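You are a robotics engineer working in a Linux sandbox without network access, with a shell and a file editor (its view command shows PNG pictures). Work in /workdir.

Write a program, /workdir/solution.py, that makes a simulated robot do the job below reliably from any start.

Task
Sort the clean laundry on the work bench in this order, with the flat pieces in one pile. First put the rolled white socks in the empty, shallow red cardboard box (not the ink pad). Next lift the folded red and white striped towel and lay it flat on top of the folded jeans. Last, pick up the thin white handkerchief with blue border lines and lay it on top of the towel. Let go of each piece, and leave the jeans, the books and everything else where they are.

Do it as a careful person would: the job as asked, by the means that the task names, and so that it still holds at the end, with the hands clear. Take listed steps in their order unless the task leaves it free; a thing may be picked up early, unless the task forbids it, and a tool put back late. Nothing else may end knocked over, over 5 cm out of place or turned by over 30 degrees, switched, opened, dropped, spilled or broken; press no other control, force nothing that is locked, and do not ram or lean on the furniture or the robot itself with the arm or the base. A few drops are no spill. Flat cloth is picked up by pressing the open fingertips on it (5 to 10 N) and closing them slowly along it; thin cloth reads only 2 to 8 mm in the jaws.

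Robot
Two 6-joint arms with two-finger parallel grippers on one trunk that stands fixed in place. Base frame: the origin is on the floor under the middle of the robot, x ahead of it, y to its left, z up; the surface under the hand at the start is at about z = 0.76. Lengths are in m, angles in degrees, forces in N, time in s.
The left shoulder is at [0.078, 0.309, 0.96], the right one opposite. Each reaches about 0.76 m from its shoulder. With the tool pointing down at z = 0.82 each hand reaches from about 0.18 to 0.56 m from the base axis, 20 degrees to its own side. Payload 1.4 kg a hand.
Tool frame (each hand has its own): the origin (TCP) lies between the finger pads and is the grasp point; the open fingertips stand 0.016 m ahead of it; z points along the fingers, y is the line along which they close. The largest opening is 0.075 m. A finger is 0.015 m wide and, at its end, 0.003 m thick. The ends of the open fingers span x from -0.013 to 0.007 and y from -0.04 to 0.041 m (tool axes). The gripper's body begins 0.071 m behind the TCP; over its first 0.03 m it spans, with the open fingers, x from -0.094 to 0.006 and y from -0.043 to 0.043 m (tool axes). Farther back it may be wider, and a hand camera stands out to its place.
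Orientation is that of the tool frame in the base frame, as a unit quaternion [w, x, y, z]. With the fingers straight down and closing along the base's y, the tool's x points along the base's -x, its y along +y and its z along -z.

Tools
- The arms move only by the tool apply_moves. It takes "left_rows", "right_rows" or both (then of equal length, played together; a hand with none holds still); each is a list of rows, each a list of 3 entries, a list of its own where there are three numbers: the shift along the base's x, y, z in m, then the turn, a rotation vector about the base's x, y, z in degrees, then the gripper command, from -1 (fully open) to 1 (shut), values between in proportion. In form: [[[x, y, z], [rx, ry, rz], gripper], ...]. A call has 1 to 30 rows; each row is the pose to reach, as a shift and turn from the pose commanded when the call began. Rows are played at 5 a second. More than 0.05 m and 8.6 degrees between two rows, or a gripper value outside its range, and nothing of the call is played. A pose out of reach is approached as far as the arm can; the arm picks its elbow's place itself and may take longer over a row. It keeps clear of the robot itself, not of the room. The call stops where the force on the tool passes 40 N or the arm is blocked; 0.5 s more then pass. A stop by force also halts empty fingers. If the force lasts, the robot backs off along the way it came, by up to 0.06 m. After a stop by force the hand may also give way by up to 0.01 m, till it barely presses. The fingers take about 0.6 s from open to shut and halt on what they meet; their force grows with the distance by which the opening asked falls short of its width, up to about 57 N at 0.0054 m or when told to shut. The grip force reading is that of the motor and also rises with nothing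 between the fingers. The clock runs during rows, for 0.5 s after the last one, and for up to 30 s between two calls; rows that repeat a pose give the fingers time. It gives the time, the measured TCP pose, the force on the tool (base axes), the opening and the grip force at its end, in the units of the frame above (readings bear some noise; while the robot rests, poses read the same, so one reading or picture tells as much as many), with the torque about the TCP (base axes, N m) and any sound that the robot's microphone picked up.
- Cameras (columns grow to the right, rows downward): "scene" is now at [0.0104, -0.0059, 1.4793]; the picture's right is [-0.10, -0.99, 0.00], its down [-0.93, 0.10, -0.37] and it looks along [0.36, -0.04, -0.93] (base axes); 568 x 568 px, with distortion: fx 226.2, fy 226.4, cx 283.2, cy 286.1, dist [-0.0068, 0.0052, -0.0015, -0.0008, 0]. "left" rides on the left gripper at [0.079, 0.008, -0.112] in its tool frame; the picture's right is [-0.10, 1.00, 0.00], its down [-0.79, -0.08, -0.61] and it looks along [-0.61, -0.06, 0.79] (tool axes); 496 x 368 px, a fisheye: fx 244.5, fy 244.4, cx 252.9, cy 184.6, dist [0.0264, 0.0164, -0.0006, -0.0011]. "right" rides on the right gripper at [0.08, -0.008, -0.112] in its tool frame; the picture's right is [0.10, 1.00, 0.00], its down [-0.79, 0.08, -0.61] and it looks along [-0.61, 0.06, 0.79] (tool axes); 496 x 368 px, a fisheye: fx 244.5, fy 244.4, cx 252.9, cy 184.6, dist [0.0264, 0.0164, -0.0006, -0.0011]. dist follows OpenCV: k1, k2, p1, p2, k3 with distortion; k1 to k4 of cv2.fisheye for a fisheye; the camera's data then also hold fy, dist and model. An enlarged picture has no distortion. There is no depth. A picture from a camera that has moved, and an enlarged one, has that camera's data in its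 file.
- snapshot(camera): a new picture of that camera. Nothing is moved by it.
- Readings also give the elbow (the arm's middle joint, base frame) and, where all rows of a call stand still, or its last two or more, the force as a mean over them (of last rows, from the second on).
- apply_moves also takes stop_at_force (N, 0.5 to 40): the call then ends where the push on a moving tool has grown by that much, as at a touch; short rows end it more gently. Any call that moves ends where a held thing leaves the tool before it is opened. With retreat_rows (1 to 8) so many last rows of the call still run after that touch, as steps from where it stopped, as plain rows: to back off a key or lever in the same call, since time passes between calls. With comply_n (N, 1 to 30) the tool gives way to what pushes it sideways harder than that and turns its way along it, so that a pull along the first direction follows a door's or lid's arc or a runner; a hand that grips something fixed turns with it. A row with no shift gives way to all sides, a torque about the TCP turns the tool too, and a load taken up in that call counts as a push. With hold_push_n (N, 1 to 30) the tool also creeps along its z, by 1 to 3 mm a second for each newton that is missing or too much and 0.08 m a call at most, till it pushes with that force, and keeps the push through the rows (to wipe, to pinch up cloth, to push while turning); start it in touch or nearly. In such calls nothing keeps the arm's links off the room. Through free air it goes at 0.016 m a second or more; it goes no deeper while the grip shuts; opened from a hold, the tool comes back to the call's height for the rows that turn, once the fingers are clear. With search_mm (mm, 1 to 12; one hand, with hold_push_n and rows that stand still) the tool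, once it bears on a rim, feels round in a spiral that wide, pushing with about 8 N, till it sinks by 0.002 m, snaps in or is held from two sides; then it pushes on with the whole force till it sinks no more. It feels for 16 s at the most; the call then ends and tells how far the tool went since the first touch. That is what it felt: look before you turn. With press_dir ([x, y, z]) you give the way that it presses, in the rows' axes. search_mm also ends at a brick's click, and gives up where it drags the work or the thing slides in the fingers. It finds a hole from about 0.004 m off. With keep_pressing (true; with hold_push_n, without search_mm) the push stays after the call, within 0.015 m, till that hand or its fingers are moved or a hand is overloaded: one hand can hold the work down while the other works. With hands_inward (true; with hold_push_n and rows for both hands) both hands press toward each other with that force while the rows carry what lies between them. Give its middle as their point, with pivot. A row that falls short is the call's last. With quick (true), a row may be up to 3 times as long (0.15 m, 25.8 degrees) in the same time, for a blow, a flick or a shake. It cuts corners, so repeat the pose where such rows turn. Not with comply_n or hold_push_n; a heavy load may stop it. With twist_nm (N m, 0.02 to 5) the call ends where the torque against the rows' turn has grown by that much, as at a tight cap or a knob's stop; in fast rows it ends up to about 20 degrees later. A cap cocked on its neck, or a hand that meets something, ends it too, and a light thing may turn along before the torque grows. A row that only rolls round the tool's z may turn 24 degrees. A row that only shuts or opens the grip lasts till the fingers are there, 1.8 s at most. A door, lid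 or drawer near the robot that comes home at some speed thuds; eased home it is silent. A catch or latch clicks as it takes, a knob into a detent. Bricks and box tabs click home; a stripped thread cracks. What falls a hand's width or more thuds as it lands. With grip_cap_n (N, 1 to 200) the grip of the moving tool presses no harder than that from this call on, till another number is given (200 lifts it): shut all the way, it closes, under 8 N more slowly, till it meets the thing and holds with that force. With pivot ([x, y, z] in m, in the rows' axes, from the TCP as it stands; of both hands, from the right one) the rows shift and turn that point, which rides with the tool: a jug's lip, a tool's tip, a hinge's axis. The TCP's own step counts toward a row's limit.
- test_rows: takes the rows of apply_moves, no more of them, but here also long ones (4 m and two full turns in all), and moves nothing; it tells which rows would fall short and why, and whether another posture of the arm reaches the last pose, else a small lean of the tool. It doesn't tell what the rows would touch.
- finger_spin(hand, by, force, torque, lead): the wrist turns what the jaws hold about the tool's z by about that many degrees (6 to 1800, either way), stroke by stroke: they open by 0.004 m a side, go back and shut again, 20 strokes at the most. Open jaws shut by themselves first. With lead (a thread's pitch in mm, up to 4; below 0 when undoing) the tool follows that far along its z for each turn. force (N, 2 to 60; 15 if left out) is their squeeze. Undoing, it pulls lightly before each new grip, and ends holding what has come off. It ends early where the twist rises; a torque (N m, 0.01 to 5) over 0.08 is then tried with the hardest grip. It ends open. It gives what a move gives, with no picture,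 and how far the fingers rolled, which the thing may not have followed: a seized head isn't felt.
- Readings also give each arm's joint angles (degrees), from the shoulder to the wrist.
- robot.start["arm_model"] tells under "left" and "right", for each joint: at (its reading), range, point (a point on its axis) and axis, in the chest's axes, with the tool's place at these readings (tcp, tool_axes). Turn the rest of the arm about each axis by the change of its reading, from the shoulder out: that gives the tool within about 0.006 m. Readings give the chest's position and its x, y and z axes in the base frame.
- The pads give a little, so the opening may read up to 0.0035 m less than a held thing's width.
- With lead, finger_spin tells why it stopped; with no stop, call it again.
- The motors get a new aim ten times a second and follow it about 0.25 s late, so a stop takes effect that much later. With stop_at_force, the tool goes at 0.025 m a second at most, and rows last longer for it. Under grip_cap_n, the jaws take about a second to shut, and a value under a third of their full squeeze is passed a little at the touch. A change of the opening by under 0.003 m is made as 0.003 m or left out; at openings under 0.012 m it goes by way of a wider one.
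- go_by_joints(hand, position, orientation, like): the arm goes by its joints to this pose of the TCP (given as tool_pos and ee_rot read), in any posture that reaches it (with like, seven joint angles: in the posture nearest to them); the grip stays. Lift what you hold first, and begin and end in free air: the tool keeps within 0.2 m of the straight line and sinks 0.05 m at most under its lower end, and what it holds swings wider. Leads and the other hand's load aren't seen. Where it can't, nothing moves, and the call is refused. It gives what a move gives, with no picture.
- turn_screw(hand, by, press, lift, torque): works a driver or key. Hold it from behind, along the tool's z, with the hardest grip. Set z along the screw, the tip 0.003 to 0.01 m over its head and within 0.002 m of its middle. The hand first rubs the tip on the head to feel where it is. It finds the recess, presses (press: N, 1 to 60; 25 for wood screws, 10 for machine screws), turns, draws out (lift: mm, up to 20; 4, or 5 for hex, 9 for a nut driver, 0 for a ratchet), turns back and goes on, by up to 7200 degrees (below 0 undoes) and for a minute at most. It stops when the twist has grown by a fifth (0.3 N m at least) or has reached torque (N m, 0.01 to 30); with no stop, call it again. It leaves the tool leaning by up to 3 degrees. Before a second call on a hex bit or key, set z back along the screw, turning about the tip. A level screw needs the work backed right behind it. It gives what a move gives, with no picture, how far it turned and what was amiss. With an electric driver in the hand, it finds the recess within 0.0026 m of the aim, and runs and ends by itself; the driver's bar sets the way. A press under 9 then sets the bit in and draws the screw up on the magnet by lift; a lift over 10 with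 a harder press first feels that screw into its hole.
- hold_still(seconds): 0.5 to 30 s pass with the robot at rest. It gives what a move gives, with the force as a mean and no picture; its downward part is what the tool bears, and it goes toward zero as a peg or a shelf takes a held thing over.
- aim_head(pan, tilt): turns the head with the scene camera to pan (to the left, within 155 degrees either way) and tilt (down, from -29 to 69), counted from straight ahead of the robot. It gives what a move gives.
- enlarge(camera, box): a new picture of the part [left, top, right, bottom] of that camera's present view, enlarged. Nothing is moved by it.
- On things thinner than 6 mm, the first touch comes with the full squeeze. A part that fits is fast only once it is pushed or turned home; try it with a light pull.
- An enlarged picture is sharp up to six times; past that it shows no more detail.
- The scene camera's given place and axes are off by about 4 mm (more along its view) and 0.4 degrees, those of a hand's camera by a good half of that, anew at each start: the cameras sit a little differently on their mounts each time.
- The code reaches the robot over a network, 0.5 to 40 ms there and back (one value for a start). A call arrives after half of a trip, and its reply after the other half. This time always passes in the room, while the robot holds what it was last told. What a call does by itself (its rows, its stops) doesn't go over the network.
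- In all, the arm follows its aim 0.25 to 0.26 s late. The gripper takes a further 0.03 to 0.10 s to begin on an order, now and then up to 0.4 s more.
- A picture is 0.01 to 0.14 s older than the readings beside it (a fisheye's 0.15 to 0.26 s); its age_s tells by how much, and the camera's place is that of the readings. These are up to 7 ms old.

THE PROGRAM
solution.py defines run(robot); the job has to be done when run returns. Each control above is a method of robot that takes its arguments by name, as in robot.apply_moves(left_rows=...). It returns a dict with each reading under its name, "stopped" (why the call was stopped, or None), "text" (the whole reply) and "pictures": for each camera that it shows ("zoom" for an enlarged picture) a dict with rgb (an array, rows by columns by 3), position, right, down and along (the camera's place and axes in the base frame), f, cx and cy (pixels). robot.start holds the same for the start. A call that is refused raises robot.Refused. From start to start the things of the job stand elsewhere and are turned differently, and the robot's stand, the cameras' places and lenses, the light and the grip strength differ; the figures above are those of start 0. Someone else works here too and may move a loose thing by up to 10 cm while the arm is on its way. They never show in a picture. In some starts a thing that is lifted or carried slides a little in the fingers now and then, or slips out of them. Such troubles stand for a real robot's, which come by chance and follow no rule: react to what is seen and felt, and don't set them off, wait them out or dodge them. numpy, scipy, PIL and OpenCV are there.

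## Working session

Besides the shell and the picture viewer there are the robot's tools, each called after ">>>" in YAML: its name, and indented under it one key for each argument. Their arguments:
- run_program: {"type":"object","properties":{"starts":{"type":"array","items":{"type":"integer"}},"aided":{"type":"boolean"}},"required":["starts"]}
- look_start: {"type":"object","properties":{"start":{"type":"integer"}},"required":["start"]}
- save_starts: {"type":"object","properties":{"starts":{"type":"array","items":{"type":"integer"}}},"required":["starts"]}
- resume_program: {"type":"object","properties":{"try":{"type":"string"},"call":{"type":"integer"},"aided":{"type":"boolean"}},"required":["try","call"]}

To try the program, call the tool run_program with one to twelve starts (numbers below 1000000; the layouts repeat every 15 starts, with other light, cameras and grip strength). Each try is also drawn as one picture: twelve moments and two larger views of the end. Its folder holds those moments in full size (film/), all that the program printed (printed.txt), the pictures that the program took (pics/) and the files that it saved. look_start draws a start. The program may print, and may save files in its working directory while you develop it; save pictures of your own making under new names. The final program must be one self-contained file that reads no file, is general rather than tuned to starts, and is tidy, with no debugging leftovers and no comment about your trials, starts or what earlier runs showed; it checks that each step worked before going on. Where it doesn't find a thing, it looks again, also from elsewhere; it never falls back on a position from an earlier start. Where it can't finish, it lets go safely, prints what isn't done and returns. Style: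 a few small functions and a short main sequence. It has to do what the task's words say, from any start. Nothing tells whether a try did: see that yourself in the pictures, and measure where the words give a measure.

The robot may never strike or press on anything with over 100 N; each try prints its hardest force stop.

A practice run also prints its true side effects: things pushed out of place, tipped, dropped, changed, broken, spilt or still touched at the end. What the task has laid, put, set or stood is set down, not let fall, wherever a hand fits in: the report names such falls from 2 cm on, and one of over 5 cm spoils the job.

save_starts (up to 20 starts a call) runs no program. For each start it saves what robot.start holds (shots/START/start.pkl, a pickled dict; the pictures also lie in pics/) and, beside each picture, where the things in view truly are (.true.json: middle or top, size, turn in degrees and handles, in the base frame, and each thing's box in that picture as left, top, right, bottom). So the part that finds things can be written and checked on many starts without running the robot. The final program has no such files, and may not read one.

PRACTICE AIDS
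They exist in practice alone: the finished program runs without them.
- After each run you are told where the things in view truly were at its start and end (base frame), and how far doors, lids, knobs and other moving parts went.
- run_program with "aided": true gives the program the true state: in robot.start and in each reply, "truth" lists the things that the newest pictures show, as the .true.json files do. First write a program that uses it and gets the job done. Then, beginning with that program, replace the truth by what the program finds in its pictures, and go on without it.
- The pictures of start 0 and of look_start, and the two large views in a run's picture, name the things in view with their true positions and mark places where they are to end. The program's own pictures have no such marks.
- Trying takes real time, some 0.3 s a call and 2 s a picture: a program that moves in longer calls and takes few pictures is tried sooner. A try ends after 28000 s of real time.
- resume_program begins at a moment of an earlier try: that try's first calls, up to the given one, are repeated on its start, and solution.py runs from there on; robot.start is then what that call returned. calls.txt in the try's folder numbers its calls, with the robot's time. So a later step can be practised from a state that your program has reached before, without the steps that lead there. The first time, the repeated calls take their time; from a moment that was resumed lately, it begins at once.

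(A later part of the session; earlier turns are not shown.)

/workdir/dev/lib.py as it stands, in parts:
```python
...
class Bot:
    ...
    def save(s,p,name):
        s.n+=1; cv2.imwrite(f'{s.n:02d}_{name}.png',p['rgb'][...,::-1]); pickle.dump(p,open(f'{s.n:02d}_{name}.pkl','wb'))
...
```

```bash
cd /workdir; cat solution.py
```

```text
"""Socks into the red box, towel onto the jeans, handkerchief onto the towel."""
from collections import namedtuple
from itertools import product

import cv2
import numpy as np
from scipy.ndimage import map_coordinates
from scipy.optimize import least_squares
from scipy.spatial.transform import Rotation

# Heights above the floor and sizes (m).
BENCH, BOARD, BOX_RIM, JEANS_TOP, BOOKS_TOP = 0.76, 0.778, 0.786, 0.792, 0.85
TOWEL_THICK, TOWEL_HALF, SOCKS_RADIUS, HANKIE_SIDE = 0.017, 0.08, 0.03, 0.25
TIP = 0.016  # the fingertips stand this far ahead of the TCP
CLOTH_GRIP = 0.0006  # shut jaws that read less than this are empty
OPEN, SHUT, JAW_SPAN = -1.0, 1.0, 0.075
ATTEMPTS = 6
UP = np.array([0.0, 0.0, 1.0])
SHOULDER = np.array([0.06, 0.3, 0.96])  # the left arm's first axis; the right one mirrors it
WRIST_TO_TIP = [0.044, 0.0, 0.24]  # in tool axes
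EASY_REACH = 0.52  # from shoulder to wrist, with the elbow still bent

CELL = 0.002  # pictures are redrawn as a plan of the bench with cells of this size
PLAN = np.dstack(np.meshgrid(np.arange(0.12, 0.92, CELL), np.arange(-0.7, 0.7, CELL), 0.0))

Thing = namedtuple("Thing", "centre yaw length width outline")


class Setback(Exception):
    """An attempt has to be given up; the step may be tried again."""


def heading(yaw):
    return np.array([np.cos(np.radians(yaw)), np.sin(np.radians(yaw)), 0.0])


def spin(v, yaw):
    return Rotation.from_euler("z", yaw, degrees=True).apply(v)


def bearing(v):
    return np.degrees(np.arctan2(v[1], v[0]))


def nearest(yaw, to, period):
    """The angle nearest to `to` that equals `yaw` modulo `period`."""
    return to + (yaw - to + period / 2) % period - period / 2


def at_height(p, z):
    return np.array([p[0], p[1], z])


def apart(p, q):
    return np.hypot(p[0] - q[0], p[1] - q[1])


def lies_within(thing, place, along, across):
    """Whether the thing's middle is that near to the place's, along and across the place."""
    return all(abs(spin(thing.centre - place.centre, -place.yaw)[:2]) < [along, across])


def attitude(yaw, pitch=0.0, roll=0.0):
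    """Fingers down, pitched toward the heading `yaw`, then rolled about their own axis."""
    return Rotation.from_euler("ZYZ", [yaw, 180 - pitch, roll], degrees=True)


def project(picture, points):
    """Pixel positions of base-frame points."""
    x, y, z = ((points - picture["position"]) @ picture[axis] for axis in ("right", "down", "along"))
    radius = np.hypot(x, y) + 1e-9
    angle = np.minimum(np.arctan2(radius, z), 1.5)
    if picture.get("model") == "fisheye":
        spread = angle * np.polyval([*picture["dist"][::-1], 1], angle ** 2)
    else:
        spread = np.tan(angle)
    return np.stack([x, y], -1) * (picture["f"] * spread / radius)[..., None] + [picture["cx"], picture["cy"]]


def colours(picture):
    """Log lightness, redness and blueness, balanced on the bench's wood so that white has no tint."""
    r, g, b = cv2.split(np.log(cv2.GaussianBlur(picture["rgb"].astype(np.float32), (0, 0), 0.7) + 4))
    tones = np.dstack([g, r - g, b - g])
    wood = (g > 4.2) & (r - g > 0.15) & (r - g < 0.55) & (b - g < -0.25)
    if not wood.any():
        raise Setback("the bench is not in view")
    return tones - np.median(tones[wood], axis=0) + np.float32([0, 0.23, -0.35])


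def plan_view(pictures, z):
    """Lightness, redness and blueness of the plan's cells at height z; NaN where unseen."""
    view = np.full(PLAN.shape, np.nan, np.float32)
    for picture in pictures:
        pixels = project(picture, PLAN + UP * z).astype(np.float32)
        seen = cv2.remap(colours(picture), pixels, None, cv2.INTER_LINEAR, borderValue=[np.nan] * 3)
        view = np.where(np.isnan(view), seen, view)
    return cv2.split(view)


def morph(layer, operation, size):
    disc = cv2.getStructuringElement(cv2.MORPH_ELLIPSE, (round(size / CELL) | 1,) * 2)
    return cv2.morphologyEx(np.nan_to_num(layer), operation, disc)


def patches(mask, z, join, trim):
    """The mask's patches, with gaps up to `join` bridged and parts thinner than `trim` cut off."""
    mask = morph(morph(mask.astype(np.uint8), cv2.MORPH_CLOSE, join), cv2.MORPH_OPEN, trim)
    things = []
    for outline in cv2.findContours(mask, cv2.RETR_EXTERNAL, cv2.CHAIN_APPROX_NONE)[0]:
        middle, (a, b), yaw = cv2.minAreaRect(outline)
        centre = PLAN[0, 0] + at_height(np.multiply(middle, CELL), z)
        things.append(Thing(centre, yaw + 90 * (b > a), (max(a, b) + 1) * CELL, (min(a, b) + 1) * CELL, outline))
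    return things


def share(mask, thing, border=False):
    """The part of a patch, or of a band along its border, that the mask covers."""
    area = cv2.drawContours(np.zeros(mask.shape, np.uint8), [thing.outline], 0, 1, 25 if border else cv2.FILLED)
    return mask[area > 0].mean()


def misfit(thing, length, width):
    return max(abs(thing.length / length - 1), abs(thing.width / width - 1))


def best_fit(things, length, width, tolerance):
    fits = [thing for thing in things if misfit(thing, length, width) < tolerance]
    return min(fits, key=lambda thing: misfit(thing, length, width), default=None)


def find_socks(pictures, near=SHOULDER, within=0.56):
    """A pale roll that wood or the red box surrounds; stricter masks part it from pale neighbours."""
    z = BENCH + SOCKS_RADIUS
    light, red, blue = plan_view(pictures, z)
    warmth, green = red - blue, -red - blue
    pale = (warmth < 0.3) & (green < 0.11) & (light > -0.7)
    masks = [pale, warmth < 0.2, green < 0.08, green < 0.05, red > 0, warmth < 0.1, light > 0.05, light > 0.25]
    masks += [light + 3 * warmth > level for level in (-0.15, 0, 0.15, 0.3)]
    socks, best = None, 0.22
    for mask, join in product(masks, (0, 0.008)):
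        for thing in patches(pale & mask, z, join, 0.024):
            if misfit(thing, 0.105, 0.063) < 0.3 and apart(thing.centre, near) < within:
                score = share(warmth > 0.3, thing, border=True) - misfit(thing, 0.105, 0.063)
                if score > best:
                    socks, best = thing, score + 0.05
    return socks


def find_box(pictures, tolerance=0.25):
    light, red, blue = plan_view(pictures, BOX_RIM)
    return best_fit(patches((red > 0.6) & (blue > 0.02), BOX_RIM, 0.006, 0.006), 0.173, 0.116, tolerance)


def find_jeans(pictures):
    light, red, blue = plan_view(pictures, JEANS_TOP)
    denim = (blue - red - 0.4 * light > 0.12) & (blue > 0.05) & (abs(red + 0.05) < 0.13) & (light > -0.7)
    return best_fit(patches(denim, JEANS_TOP, 0.006, 0.014), 0.34, 0.255, 0.2)


def find_towel(pictures):
    """A square of red stripes; its apparent size tells whether it lies high or low."""
    things = []
    for z in (BOOKS_TOP, JEANS_TOP):
        light, red, blue = plan_view(pictures, z + TOWEL_THICK)
        stripes = (red > 0.45) & (blue < 0.04) & (light > -1.25)
        things += [t for t in patches(stripes, z + TOWEL_THICK / 2, 0.026, 0.03) if share(light > 0, t) > 0.08]
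    return best_fit(things, 0.162, 0.157, 0.25)


def find_hankie(pictures, z):
    """Thin blue lines, with the white cloth around them."""
    light, red, blue = plan_view(pictures, z)
    whiteness = np.nan_to_num(light - 2 * abs(blue - red), nan=-1)
    cloth = morph(whiteness, cv2.MORPH_CLOSE, 0.018)
    lines = (cloth > 0.05) & (cloth - whiteness > 0.3) & (blue - red > 0.08) & (abs(red + 0.15) < 0.2)
    if not lines.any():
        return None
    white = (whiteness > np.median(cloth[lines]) - 0.16) & (morph(red, cv2.MORPH_CLOSE, 0.018) < 0.3)
    things = [t for t in patches(white | lines, z, 0.018, 0.018) if t.width > 0.06 and share(lines, t) > 0.02]
    return max(things, key=lambda t: cv2.contourArea(t.outline), default=None)


def towel_red(light, red, blue):
    return np.nan_to_num(np.clip((red - 0.15) / 0.45, 0, 1) * (blue > -0.22) * (light + red > -0.55))


def towel_offset(picture, overhead, towel, tip):
    """How far the towel's point `tip` seems shifted to a hand's camera.

    The stripes seen from overhead are laid over the hand's picture, coarsely first and then finely.
    """
    top = towel.centre[2] + TOWEL_THICK / 2
    pattern, seen = towel_red(*plan_view(overhead, top)), towel_red(*cv2.split(colours(picture)))
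    axes = np.array([heading(towel.yaw), heading(towel.yaw + 90)])
    near = abs((PLAN - towel.centre) @ axes.T).max(-1) < TOWEL_HALF + 0.015
    points = PLAN[near] + UP * top - tip

    def mismatch(pose, wanted, layer):
        pixels = project(picture, Rotation.from_rotvec(pose[3:]).apply(points) + tip + pose[:3])
        return np.r_[map_coordinates(layer, pixels.T[::-1], order=1, mode="nearest") - wanted, pose[3:] * 40]

    def refine(pose, blur):
        layers = cv2.GaussianBlur(pattern, (0, 0), blur)[near], cv2.GaussianBlur(seen, (0, 0), 1.5 * blur)
        return least_squares(mismatch, pose, args=layers, x_scale=0.01, ftol=1e-4)

    coarse = refine(np.zeros(6), 7).x
    fits = [refine(coarse + np.r_[axes[1] * shift, 0, 0, 0], 1) for shift in (-0.02, -0.01, 0, 0.01, 0.02)]
    fit = min(fits, key=lambda f: f.cost)
    return fit.x[:3] if np.mean(fit.fun ** 2) < 0.1 else None


def overview(robot):
    """Two enlarged pictures of the head camera that together cover the bench."""
    lens = robot.start["pictures"]["scene"]
    halves = np.array([[-0.88, -0.55, 0.1, 0.43], [-0.1, -0.55, 0.88, 0.43]])
    boxes = (halves * lens["f"] + [lens["cx"], lens["cy"]] * 2).clip(0, len(lens["rgb"]) - 1)
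    return [robot.enlarge(camera="scene", box=box)["pictures"]["zoom"] for box in boxes.astype(int).tolist()]


def survey(robot, **finders):
    """Pictures of the bench and the named things in them, from other head poses if need be."""
    for pan, tilt in ((0, 60), (14, 54), (-14, 66)):
        robot.aim_head(pan=pan, tilt=tilt)
        pictures = overview(robot)
        found = {name: find(pictures) for name, find in finders.items()}
        if all(found.values()):
            return pictures, *found.values()
    raise Setback("cannot see the " + " or the ".join(name for name in found if not found[name]))


class Arm:
    def __init__(self, robot, side):
        self.robot, self.side, self.grip = robot, side, OPEN
        self.sign = 1 if side == "left" else -1
        self.shoulder = SHOULDER * [1, self.sign, 1]
        self.posture = robot.start[side + "_joint angles"]
        self.read(robot.start)

    def read(self, reply):
        w, x, y, z = reply[self.side + "_ee_rot"]
        self.rot = Rotation.from_quat([x, y, z, w])
        self.pos = np.array(reply[self.side + "_tool_pos"])
        self.width = reply[self.side + "_grip_width"]

    def look(self):
        return self.robot.snapshot(camera=self.side)["pictures"][self.side]

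    def row(self, pos, rot, grip, part=1.0):
        turn = (rot * self.rot.inv()).as_rotvec(degrees=True)
        return [((pos - self.pos) * part).tolist(), (turn * part).tolist(), self.grip + (grip - self.grip) * part]

    def go(self, pos=None, rot=None, grip=None, step=0.035, rows=1, **options):
        """Move in a straight line to a pose; returns why it stopped early, or None."""
        pos = self.pos if pos is None else np.asarray(pos, float)
        rot = self.rot if rot is None else rot
        grip = self.grip if grip is None else grip
        turn = np.degrees((rot * self.rot.inv()).magnitude())
        n = min(30, int(np.ceil(max(rows, np.linalg.norm(pos - self.pos) / step, turn / 7))))
        path = [self.row(pos, rot, grip, k / n) for k in range(1, n + 1)]
        reply = self.robot.apply_moves(**{self.side + "_rows": path}, **options)
        self.grip = grip
        self.read(reply)
        return reply["stopped"]

    def move(self, pos, rot=None, **options):
        """Like go, for moves that have to arrive."""
        stopped = self.go(pos, rot, **options)
        if stopped:
            raise Setback(stopped)

    def settle(self, pos, rot, **options):
        """Move to a pose and take up what the soft joints fall short by."""
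        self.move(pos, rot, **options)
        if np.linalg.norm(pos - self.pos) > 0.003:
            self.move(pos, rot)

    def press(self, depth):
        """Go down until the hand lags its command by `depth`; each 0.003 m pushes with about 1 N."""
        lag = 0.0
        while depth - lag > 0.003 and self.pos[2] > BENCH - 0.02:
            before, down = self.pos[2], depth - lag
            if self.go(self.pos - UP * down, step=0.006):
                break
            lag += down - (before - self.pos[2])

    def shut(self, rows, **options):
        for _ in range(3):
            if not self.go(grip=SHUT, rows=rows, **options):
                break

    def let_go(self, width):
        self.go(grip=max(OPEN, 1 - 2 * width / JAW_SPAN), rows=4)
        if self.width < width - 0.005:
            self.go(rows=3)

    def check_hold(self, least):
        if self.width < least:
            raise Setback("nothing is in the hand")

    def reaches(self, poses):
        rows = [self.row(pos, rot, self.grip) for pos, rot in poses]
        reply = self.robot.test_rows(**{self.side + "_rows": rows})
        return not any("fall short" in key for key in reply)

    def radial(self, p):
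        return bearing(p - self.shoulder)

    def from_above(self, tip, yaw):
        """The most upright pose with level fingertips at `tip` that leaves the elbow bent."""
        for pitch in range(int(np.clip((tip[2] - 0.93) * 280, 10, 60)), 85):
            rot = attitude(yaw, pitch)
            wrist = tip - rot.apply(WRIST_TO_TIP)
            if np.linalg.norm(wrist - self.shoulder) < EASY_REACH:
                break
        return tip - rot.apply(UP * TIP), rot

    def park(self):
        """Set down what is still held, rise and swing out of the head camera's view."""
        rest, rot = [0.22, 0.5 * self.sign, 1.02], attitude(35 * self.sign, 12)
        if self.grip == SHUT and self.width > CLOTH_GRIP:
            self.press(0.015)
            self.let_go(self.width + 0.028)
        if self.pos[2] < 0.95:
            self.go(at_height(self.pos - heading(self.radial(self.pos)) * 0.02, 0.98))
        if np.linalg.norm(self.pos - rest) > 0.03:
            self.go(rest, rot, OPEN, step=0.045, grip_cap_n=200)
        if np.linalg.norm(self.pos - rest) > 0.1:  # a joint's limit bars the straight way
            self.read(self.robot.go_by_joints(hand=self.side, position=rest, like=self.posture,
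                                              orientation=np.roll(rot.as_quat(), 1).tolist()))


def pick_socks(arm, socks):
    """Come down on the socks, following them with the hand's camera."""
    height = 0.13
    for _ in range(6):
        arm.settle(socks.centre + UP * height, attitude(nearest(socks.yaw, arm.radial(socks.centre), 180)))
        seen = find_socks([arm.look()], socks.centre, 0.15) or find_socks(overview(arm.robot), socks.centre, 0.15)
        if not seen:
            raise Setback("the socks are not where they were seen")
        moved, socks = apart(seen.centre, socks.centre), seen
        if height < 0.1 and moved < 0.008:
            break
        height = 0.13 if moved > 0.03 else 0.07
    arm.settle(socks.centre, attitude(nearest(socks.yaw, bearing(-arm.rot.apply([1, 0, 0])), 180)), step=0.015)
    arm.shut(6, grip_cap_n=25)
    arm.check_hold(0.03)


def put_socks(arm, box):
    low = arm.pos[2]
    arm.move(arm.pos + UP * 0.055, step=0.02)
    for _ in range(3):
        rot = attitude(nearest(box.yaw, arm.radial(box.centre), 180))
        arm.settle(at_height(box.centre, low + 0.048), rot, step=0.03)
        arm.check_hold(0.03)
        seen = find_box(overview(arm.robot), 0.12) or find_box([arm.look()], 0.4)
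        if not seen or apart(seen.centre, box.centre) < (0.015 if seen.length > 0.155 else 0.035):
            break
        box = seen
    arm.settle(at_height(box.centre, low + 0.002), rot, step=0.012)
    arm.let_go(0.071)
    arm.move(arm.pos + UP * 0.1, step=0.025)


def pick_towel(left, right, towel, overhead):
    """Take the towel by the edge that overhangs the books; returns the arm and its error of position."""
    ahead = heading(nearest(towel.yaw, 0, 90))
    tip = towel.centre - ahead * (TOWEL_HALF - 0.016) + np.cross(UP, ahead) * 0.036
    if apart(tip, left.shoulder) < 0.745:
        arm, yaw = left, bearing(ahead) - 82
        back, view = heading(yaw) * 0.07 + ahead * 0.008, ahead * 0.075 + UP * 0.1
        arm.move([0.42, 0.05, 1.0], attitude(-45, 65, 45))
    else:
        tip = towel.centre - ahead * (TOWEL_HALF - 0.02)
        arm, yaw = right, right.radial(tip) + 55
        back, view = heading(yaw) * 0.05, UP * 0.09
        arm.move([0.36, -0.45, 1.0], attitude(10, 55, 45))
    rot = attitude(yaw, 75, 90)
    grasp = tip - rot.apply(UP * TIP)
    arm.settle(grasp - back + view, rot, grip=0.6)
    error = towel_offset(arm.look(), overhead, towel, tip)
    if error is None:
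        raise Setback("the towel is not where it was seen")
    arm.settle(grasp + error - back, rot, grip=-0.8, step=0.025)
    arm.settle(grasp + error, rot, step=0.015)
    arm.shut(6)
    arm.check_hold(0.004)
    return arm, error


def lay_towel(arm, error, towel, jeans):
    yaw = bearing(arm.rot.apply(UP))
    hold = spin(at_height(towel.centre + error - arm.pos, 0), -yaw)
    arm.move(arm.pos + UP * 0.06, step=0.015)
    arm.check_hold(0.004)
    ahead = nearest(jeans.yaw, 0, 180)
    turns = (-80, -72, -64, -56) if arm.side == "left" else (22, 30, 38, 14)
    for forward, pitch, turn in product((0, 0.015, 0.03), (57, 50), turns):
        rot = attitude(ahead + turn, pitch, 90)
        place = jeans.centre + heading(ahead) * forward - spin(hold, ahead + turn) + UP * 0.02 + 0.7 * error
        out = place - rot.apply(UP * 0.05)
        if arm.reaches([(p, rot) for p in (place + UP * 0.1, place, out, place - [0.01, 0, 0])]):
            break
    arm.move(at_height(place, arm.pos[2]), attitude(ahead + turn, 70, 90), step=0.025)
    arm.move(place + UP * 0.09, rot, step=0.02)
    arm.move(place + UP * 0.075, rot)
    arm.go(place, rot, step=0.008, grip_cap_n=5)  # the loose grip lets the towel pivot flat
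    arm.let_go(0.038)
    arm.go(out, rot, step=0.008)
    arm.move(at_height(arm.pos, 1.0), attitude(ahead + turn / 2, 50, 45))


def slide_towel(arm, towel, jeans):
    """Sweep a misplaced towel's rear edge off the books, press on it and draw it to the middle of the jeans."""
    shift = at_height(jeans.centre - towel.centre, 0)
    for ahead, height in ((-0.11, 0.08), (-0.11, 0.003), (0.035, 0.003)):
        tip = at_height(towel.centre + heading(bearing(shift)) * ahead, BOOKS_TOP + height)
        arm.settle(*arm.from_above(tip, arm.radial(towel.centre)), grip=SHUT, step=0.01)
    arm.press(0.028)
    arm.move(arm.pos + shift, step=0.005)


def pinch(arm, tip, yaw):
    """Press the open fingertips on cloth and shut them; the right one leads, to push up a fold."""
    arm.move(*arm.from_above(at_height(tip, 0.92), yaw))
    pos, rot = arm.from_above(tip + UP * 0.037, yaw)
    arm.settle(pos, Rotation.from_rotvec(heading(yaw) * 6, degrees=True) * rot)
    arm.press(0.024)
    arm.shut(10)


def carry_cloth(arm, tips, yaw):
    for tip in tips:
        arm.check_hold(CLOTH_GRIP)
        arm.move(*arm.from_above(tip, yaw), step=0.018)


def set_cloth_down(arm, tips, yaw):
    carry_cloth(arm, tips, yaw)
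    arm.let_go(0.038)
    arm.move(*arm.from_above(tips[-1] + UP * 0.12, yaw), step=0.02)


def pick_hankie(arm, hankie):
    """Lift a flat handkerchief near a corner, a crumpled one by the middle; returns how far its bulk trails."""
    tip, yaw, trail = hankie.centre, arm.radial(hankie.centre), 0.05
    if misfit(hankie, HANKIE_SIDE, HANKIE_SIDE) < 0.1:
        yaw, trail = nearest(hankie.yaw + 45, yaw - 20, 90), 0.1
        tip = hankie.centre + heading(yaw - 90) * trail
    pinch(arm, tip, yaw)
    carry_cloth(arm, [tip + UP * height for height in (0.08, 0.17, 0.19 + trail)], yaw)
    return trail


def lay_hankie(arm, trail, towel):
    """Lower the hanging cloth while drawing it across the towel, so that it spreads behind the hand."""
    yaw = arm.radial(towel.centre)
    end = towel.centre + heading(yaw) * 0.01 + heading(yaw - 90) * (trail + 0.008)
    slope = ((0.32, 0.16 + trail), (0.27, 0.15), (0.16, 0.06), (0, 0.028))
    set_cloth_down(arm, [end - heading(yaw - 90) * behind + UP * height for behind, height in slope], yaw)


def centre_hankie(arm, hankie, towel):
    """Pinch a handkerchief where it overlaps the towel and draw it to the towel's middle."""
    yaw, shift = arm.radial(towel.centre), at_height(towel.centre - hankie.centre, 0)
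    tip = hankie.centre + heading(bearing(shift)) * 0.035
    pinch(arm, tip, yaw)
    set_cloth_down(arm, [tip + UP * 0.02, tip + shift + UP * 0.02], yaw)


class Job:
    """Each step looks whether its piece lies in place and tells; if not, and if it may act, it makes one attempt."""

    def __init__(self, robot):
        self.robot, self.left, self.right = robot, Arm(robot, "left"), Arm(robot, "right")
        self.towel = None

    def socks_into_box(self, act):
        _, socks, box = survey(self.robot, socks=find_socks, box=find_box)
        done = lies_within(socks, box, 0.045, 0.033)
        if act and not done:
            pick_socks(self.left, socks)
            put_socks(self.left, box)
        return done

    def towel_onto_jeans(self, act):
        pictures, towel, jeans = survey(self.robot, towel=find_towel, jeans=find_jeans)
        self.towel, done = towel, lies_within(towel, jeans, 0.07, 0.04)
        if act and not done:
            if lies_within(towel, jeans, 0.17, 0.2):
                slide_towel(self.right, towel, jeans)
            else:
                lay_towel(*pick_towel(self.left, self.right, towel, pictures), towel, jeans)
        return done

    def hankie_onto_towel(self, act):
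        _, hankie = survey(self.robot, handkerchief=self.locate_hankie)
        distance = apart(hankie.centre, self.towel.centre)
        if act and distance > 0.12:
            lay_hankie(self.left, pick_hankie(self.left, hankie), self.towel)
        elif act and distance > 0.04:
            centre_hankie(self.left, hankie, self.towel)
        return distance <= 0.04

    def locate_hankie(self, pictures):
        hankie = find_hankie(pictures, JEANS_TOP + TOWEL_THICK)
        return hankie if hankie and apart(hankie.centre, self.towel.centre) < 0.15 else find_hankie(pictures, BOARD)

    def complete(self, step):
        for attempt in range(ATTEMPTS + 1):
            try:
                self.left.park()
                self.right.park()
                if step(act=attempt < ATTEMPTS):
                    return True
            except (Setback, self.robot.Refused) as reason:
                print("Attempt given up:", reason)
        return False


def run(robot):
    job = Job(robot)
    todo = {"socks into the box": job.socks_into_box,
            "towel onto the jeans": job.towel_onto_jeans,
            "handkerchief onto the towel": job.hankie_onto_towel}
    for name, step in list(todo.items()):
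        if not job.complete(step):
            print("Not done:", ", ".join(todo))
            return
        del todo[name]
    print("The laundry is sorted.")
```

View /workdir/dev/t.png

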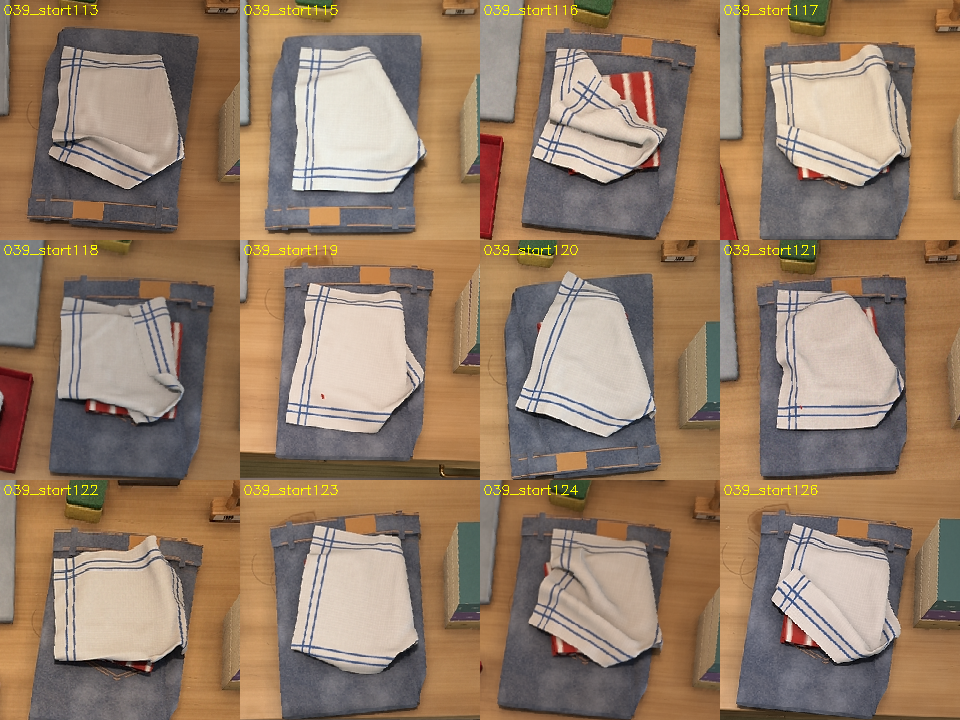

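```bash
cd /workdir; for s in 121 122; do echo "== $s"; head -40 runs/039_start$s/calls.txt | cut -c1-220; ls runs/039_start$s runs/039_start$s/film; done
```

```text
== 121
1 1.7 s apply_moves
2 4.2 s apply_moves
3 5.4 s aim_head
4 5.4 s enlarge
5 5.4 s enlarge
6 7.3 s apply_moves
7 8.0 s apply_moves
8 8.0 s snapshot
9 9.0 s apply_moves
10 9.0 s snapshot
11 10.6 s apply_moves
12 14.7 s apply_moves
13 16.4 s apply_moves
14 18.1 s apply_moves
15 19.1 s aim_head
16 19.1 s enlarge
17 19.1 s enlarge
18 21.1 s apply_moves
19 21.8 s apply_moves
20 21.8 s snapshot
21 22.8 s apply_moves
22 23.5 s apply_moves
23 23.5 s snapshot
24 25.1 s apply_moves
25 28.0 s apply_moves
26 29.1 s apply_moves
27 31.8 s apply_moves
28 32.5 s apply_moves
29 32.5 s enlarge
30 32.5 s enlarge
31 34.1 s apply_moves
32 34.8 s apply_moves
33 36.8 s apply_moves
34 38.1 s apply_moves
35 39.2 s apply_moves
36 40.7 s apply_moves
37 41.7 s aim_head
38 41.7 s enlarge
39 41.8 s enlarge
40 43.0 s aim_head
runs/039_start121:
calls.txt
film
film.png
pics
printed.txt
solution.py

runs/039_start121/film:
00_0s.png
01_11s.png
02_22s.png
03_28s.png
04_39s.png
05_53s.png
06_64s.png
07_77s.png
08_89s.png
09_95s.png
10_107s.png
11_117s.png
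== 122
1 2.5 s apply_moves
2 4.7 s apply_moves
3 5.8 s aim_head
4 5.9 s enlarge
5 5.9 s enlarge
6 8.5 s apply_moves
7 9.2 s apply_moves
8 9.2 s snapshot
9 10.2 s apply_moves
10 10.3 s snapshot
11 11.9 s apply_moves
12 16.2 s apply_moves
13 18.0 s apply_moves
14 19.9 s apply_moves
15 20.9 s aim_head
16 21.0 s enlarge
17 21.0 s enlarge
18 24.0 s apply_moves
19 24.7 s apply_moves
20 24.7 s snapshot
21 25.9 s apply_moves
22 26.0 s snapshot
23 27.6 s apply_moves
24 28.4 s apply_moves
25 32.0 s apply_moves
26 33.1 s apply_moves
27 38.1 s apply_moves
28 38.8 s apply_moves
29 38.8 s enlarge
30 38.9 s enlarge
31 40.3 s apply_moves
32 41.0 s apply_moves
33 43.0 s apply_moves
34 44.3 s apply_moves
35 45.5 s apply_moves
36 49.9 s apply_moves
37 50.9 s aim_head
38 51.0 s enlarge
39 51.0 s enlarge
40 52.2 s aim_head
runs/039_start122:
calls.txt
film
film.png
pics
printed.txt
solution.py

runs/039_start122/film:
00_0s.png
01_12s.png
02_24s.png
03_32s.png
04_44s.png
05_56s.png
06_70s.png
07_82s.png
08_94s.png
09_100s.png
10_113s.png
11_123s.png
```

```bash
cd /workdir/dev; python3 - <<'E'
from PIL import Image, ImageDraw
rows=[]
for s in (121,122):
    d=f'../runs/039_start{s}/'
    import glob
    fs=[d+'pics/005_zoom.png',d+'pics/011_left.png',glob.glob(d+'film/01_*')[0],d+'pics/019_zoom.png']
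    ims=[]
    for f in fs:
        im=Image.open(f).convert('RGB'); im=im.resize((int(im.width*360/im.height),360)); ImageDraw.Draw(im).text((4,4),f[8:],fill=(255,255,0)); ims.append(im)
    rows.append(ims)
W=max(sum(i.width for i in r) for r in rows)
o=Image.new('RGB',(W,720))
for k,r in enumerate(rows):
    x=0
    for i in r: o.paste(i,(x,360*k)); x+=i.width
o.save('t2.png'); print(o.size)
E
```

```text
(1781, 720)
```

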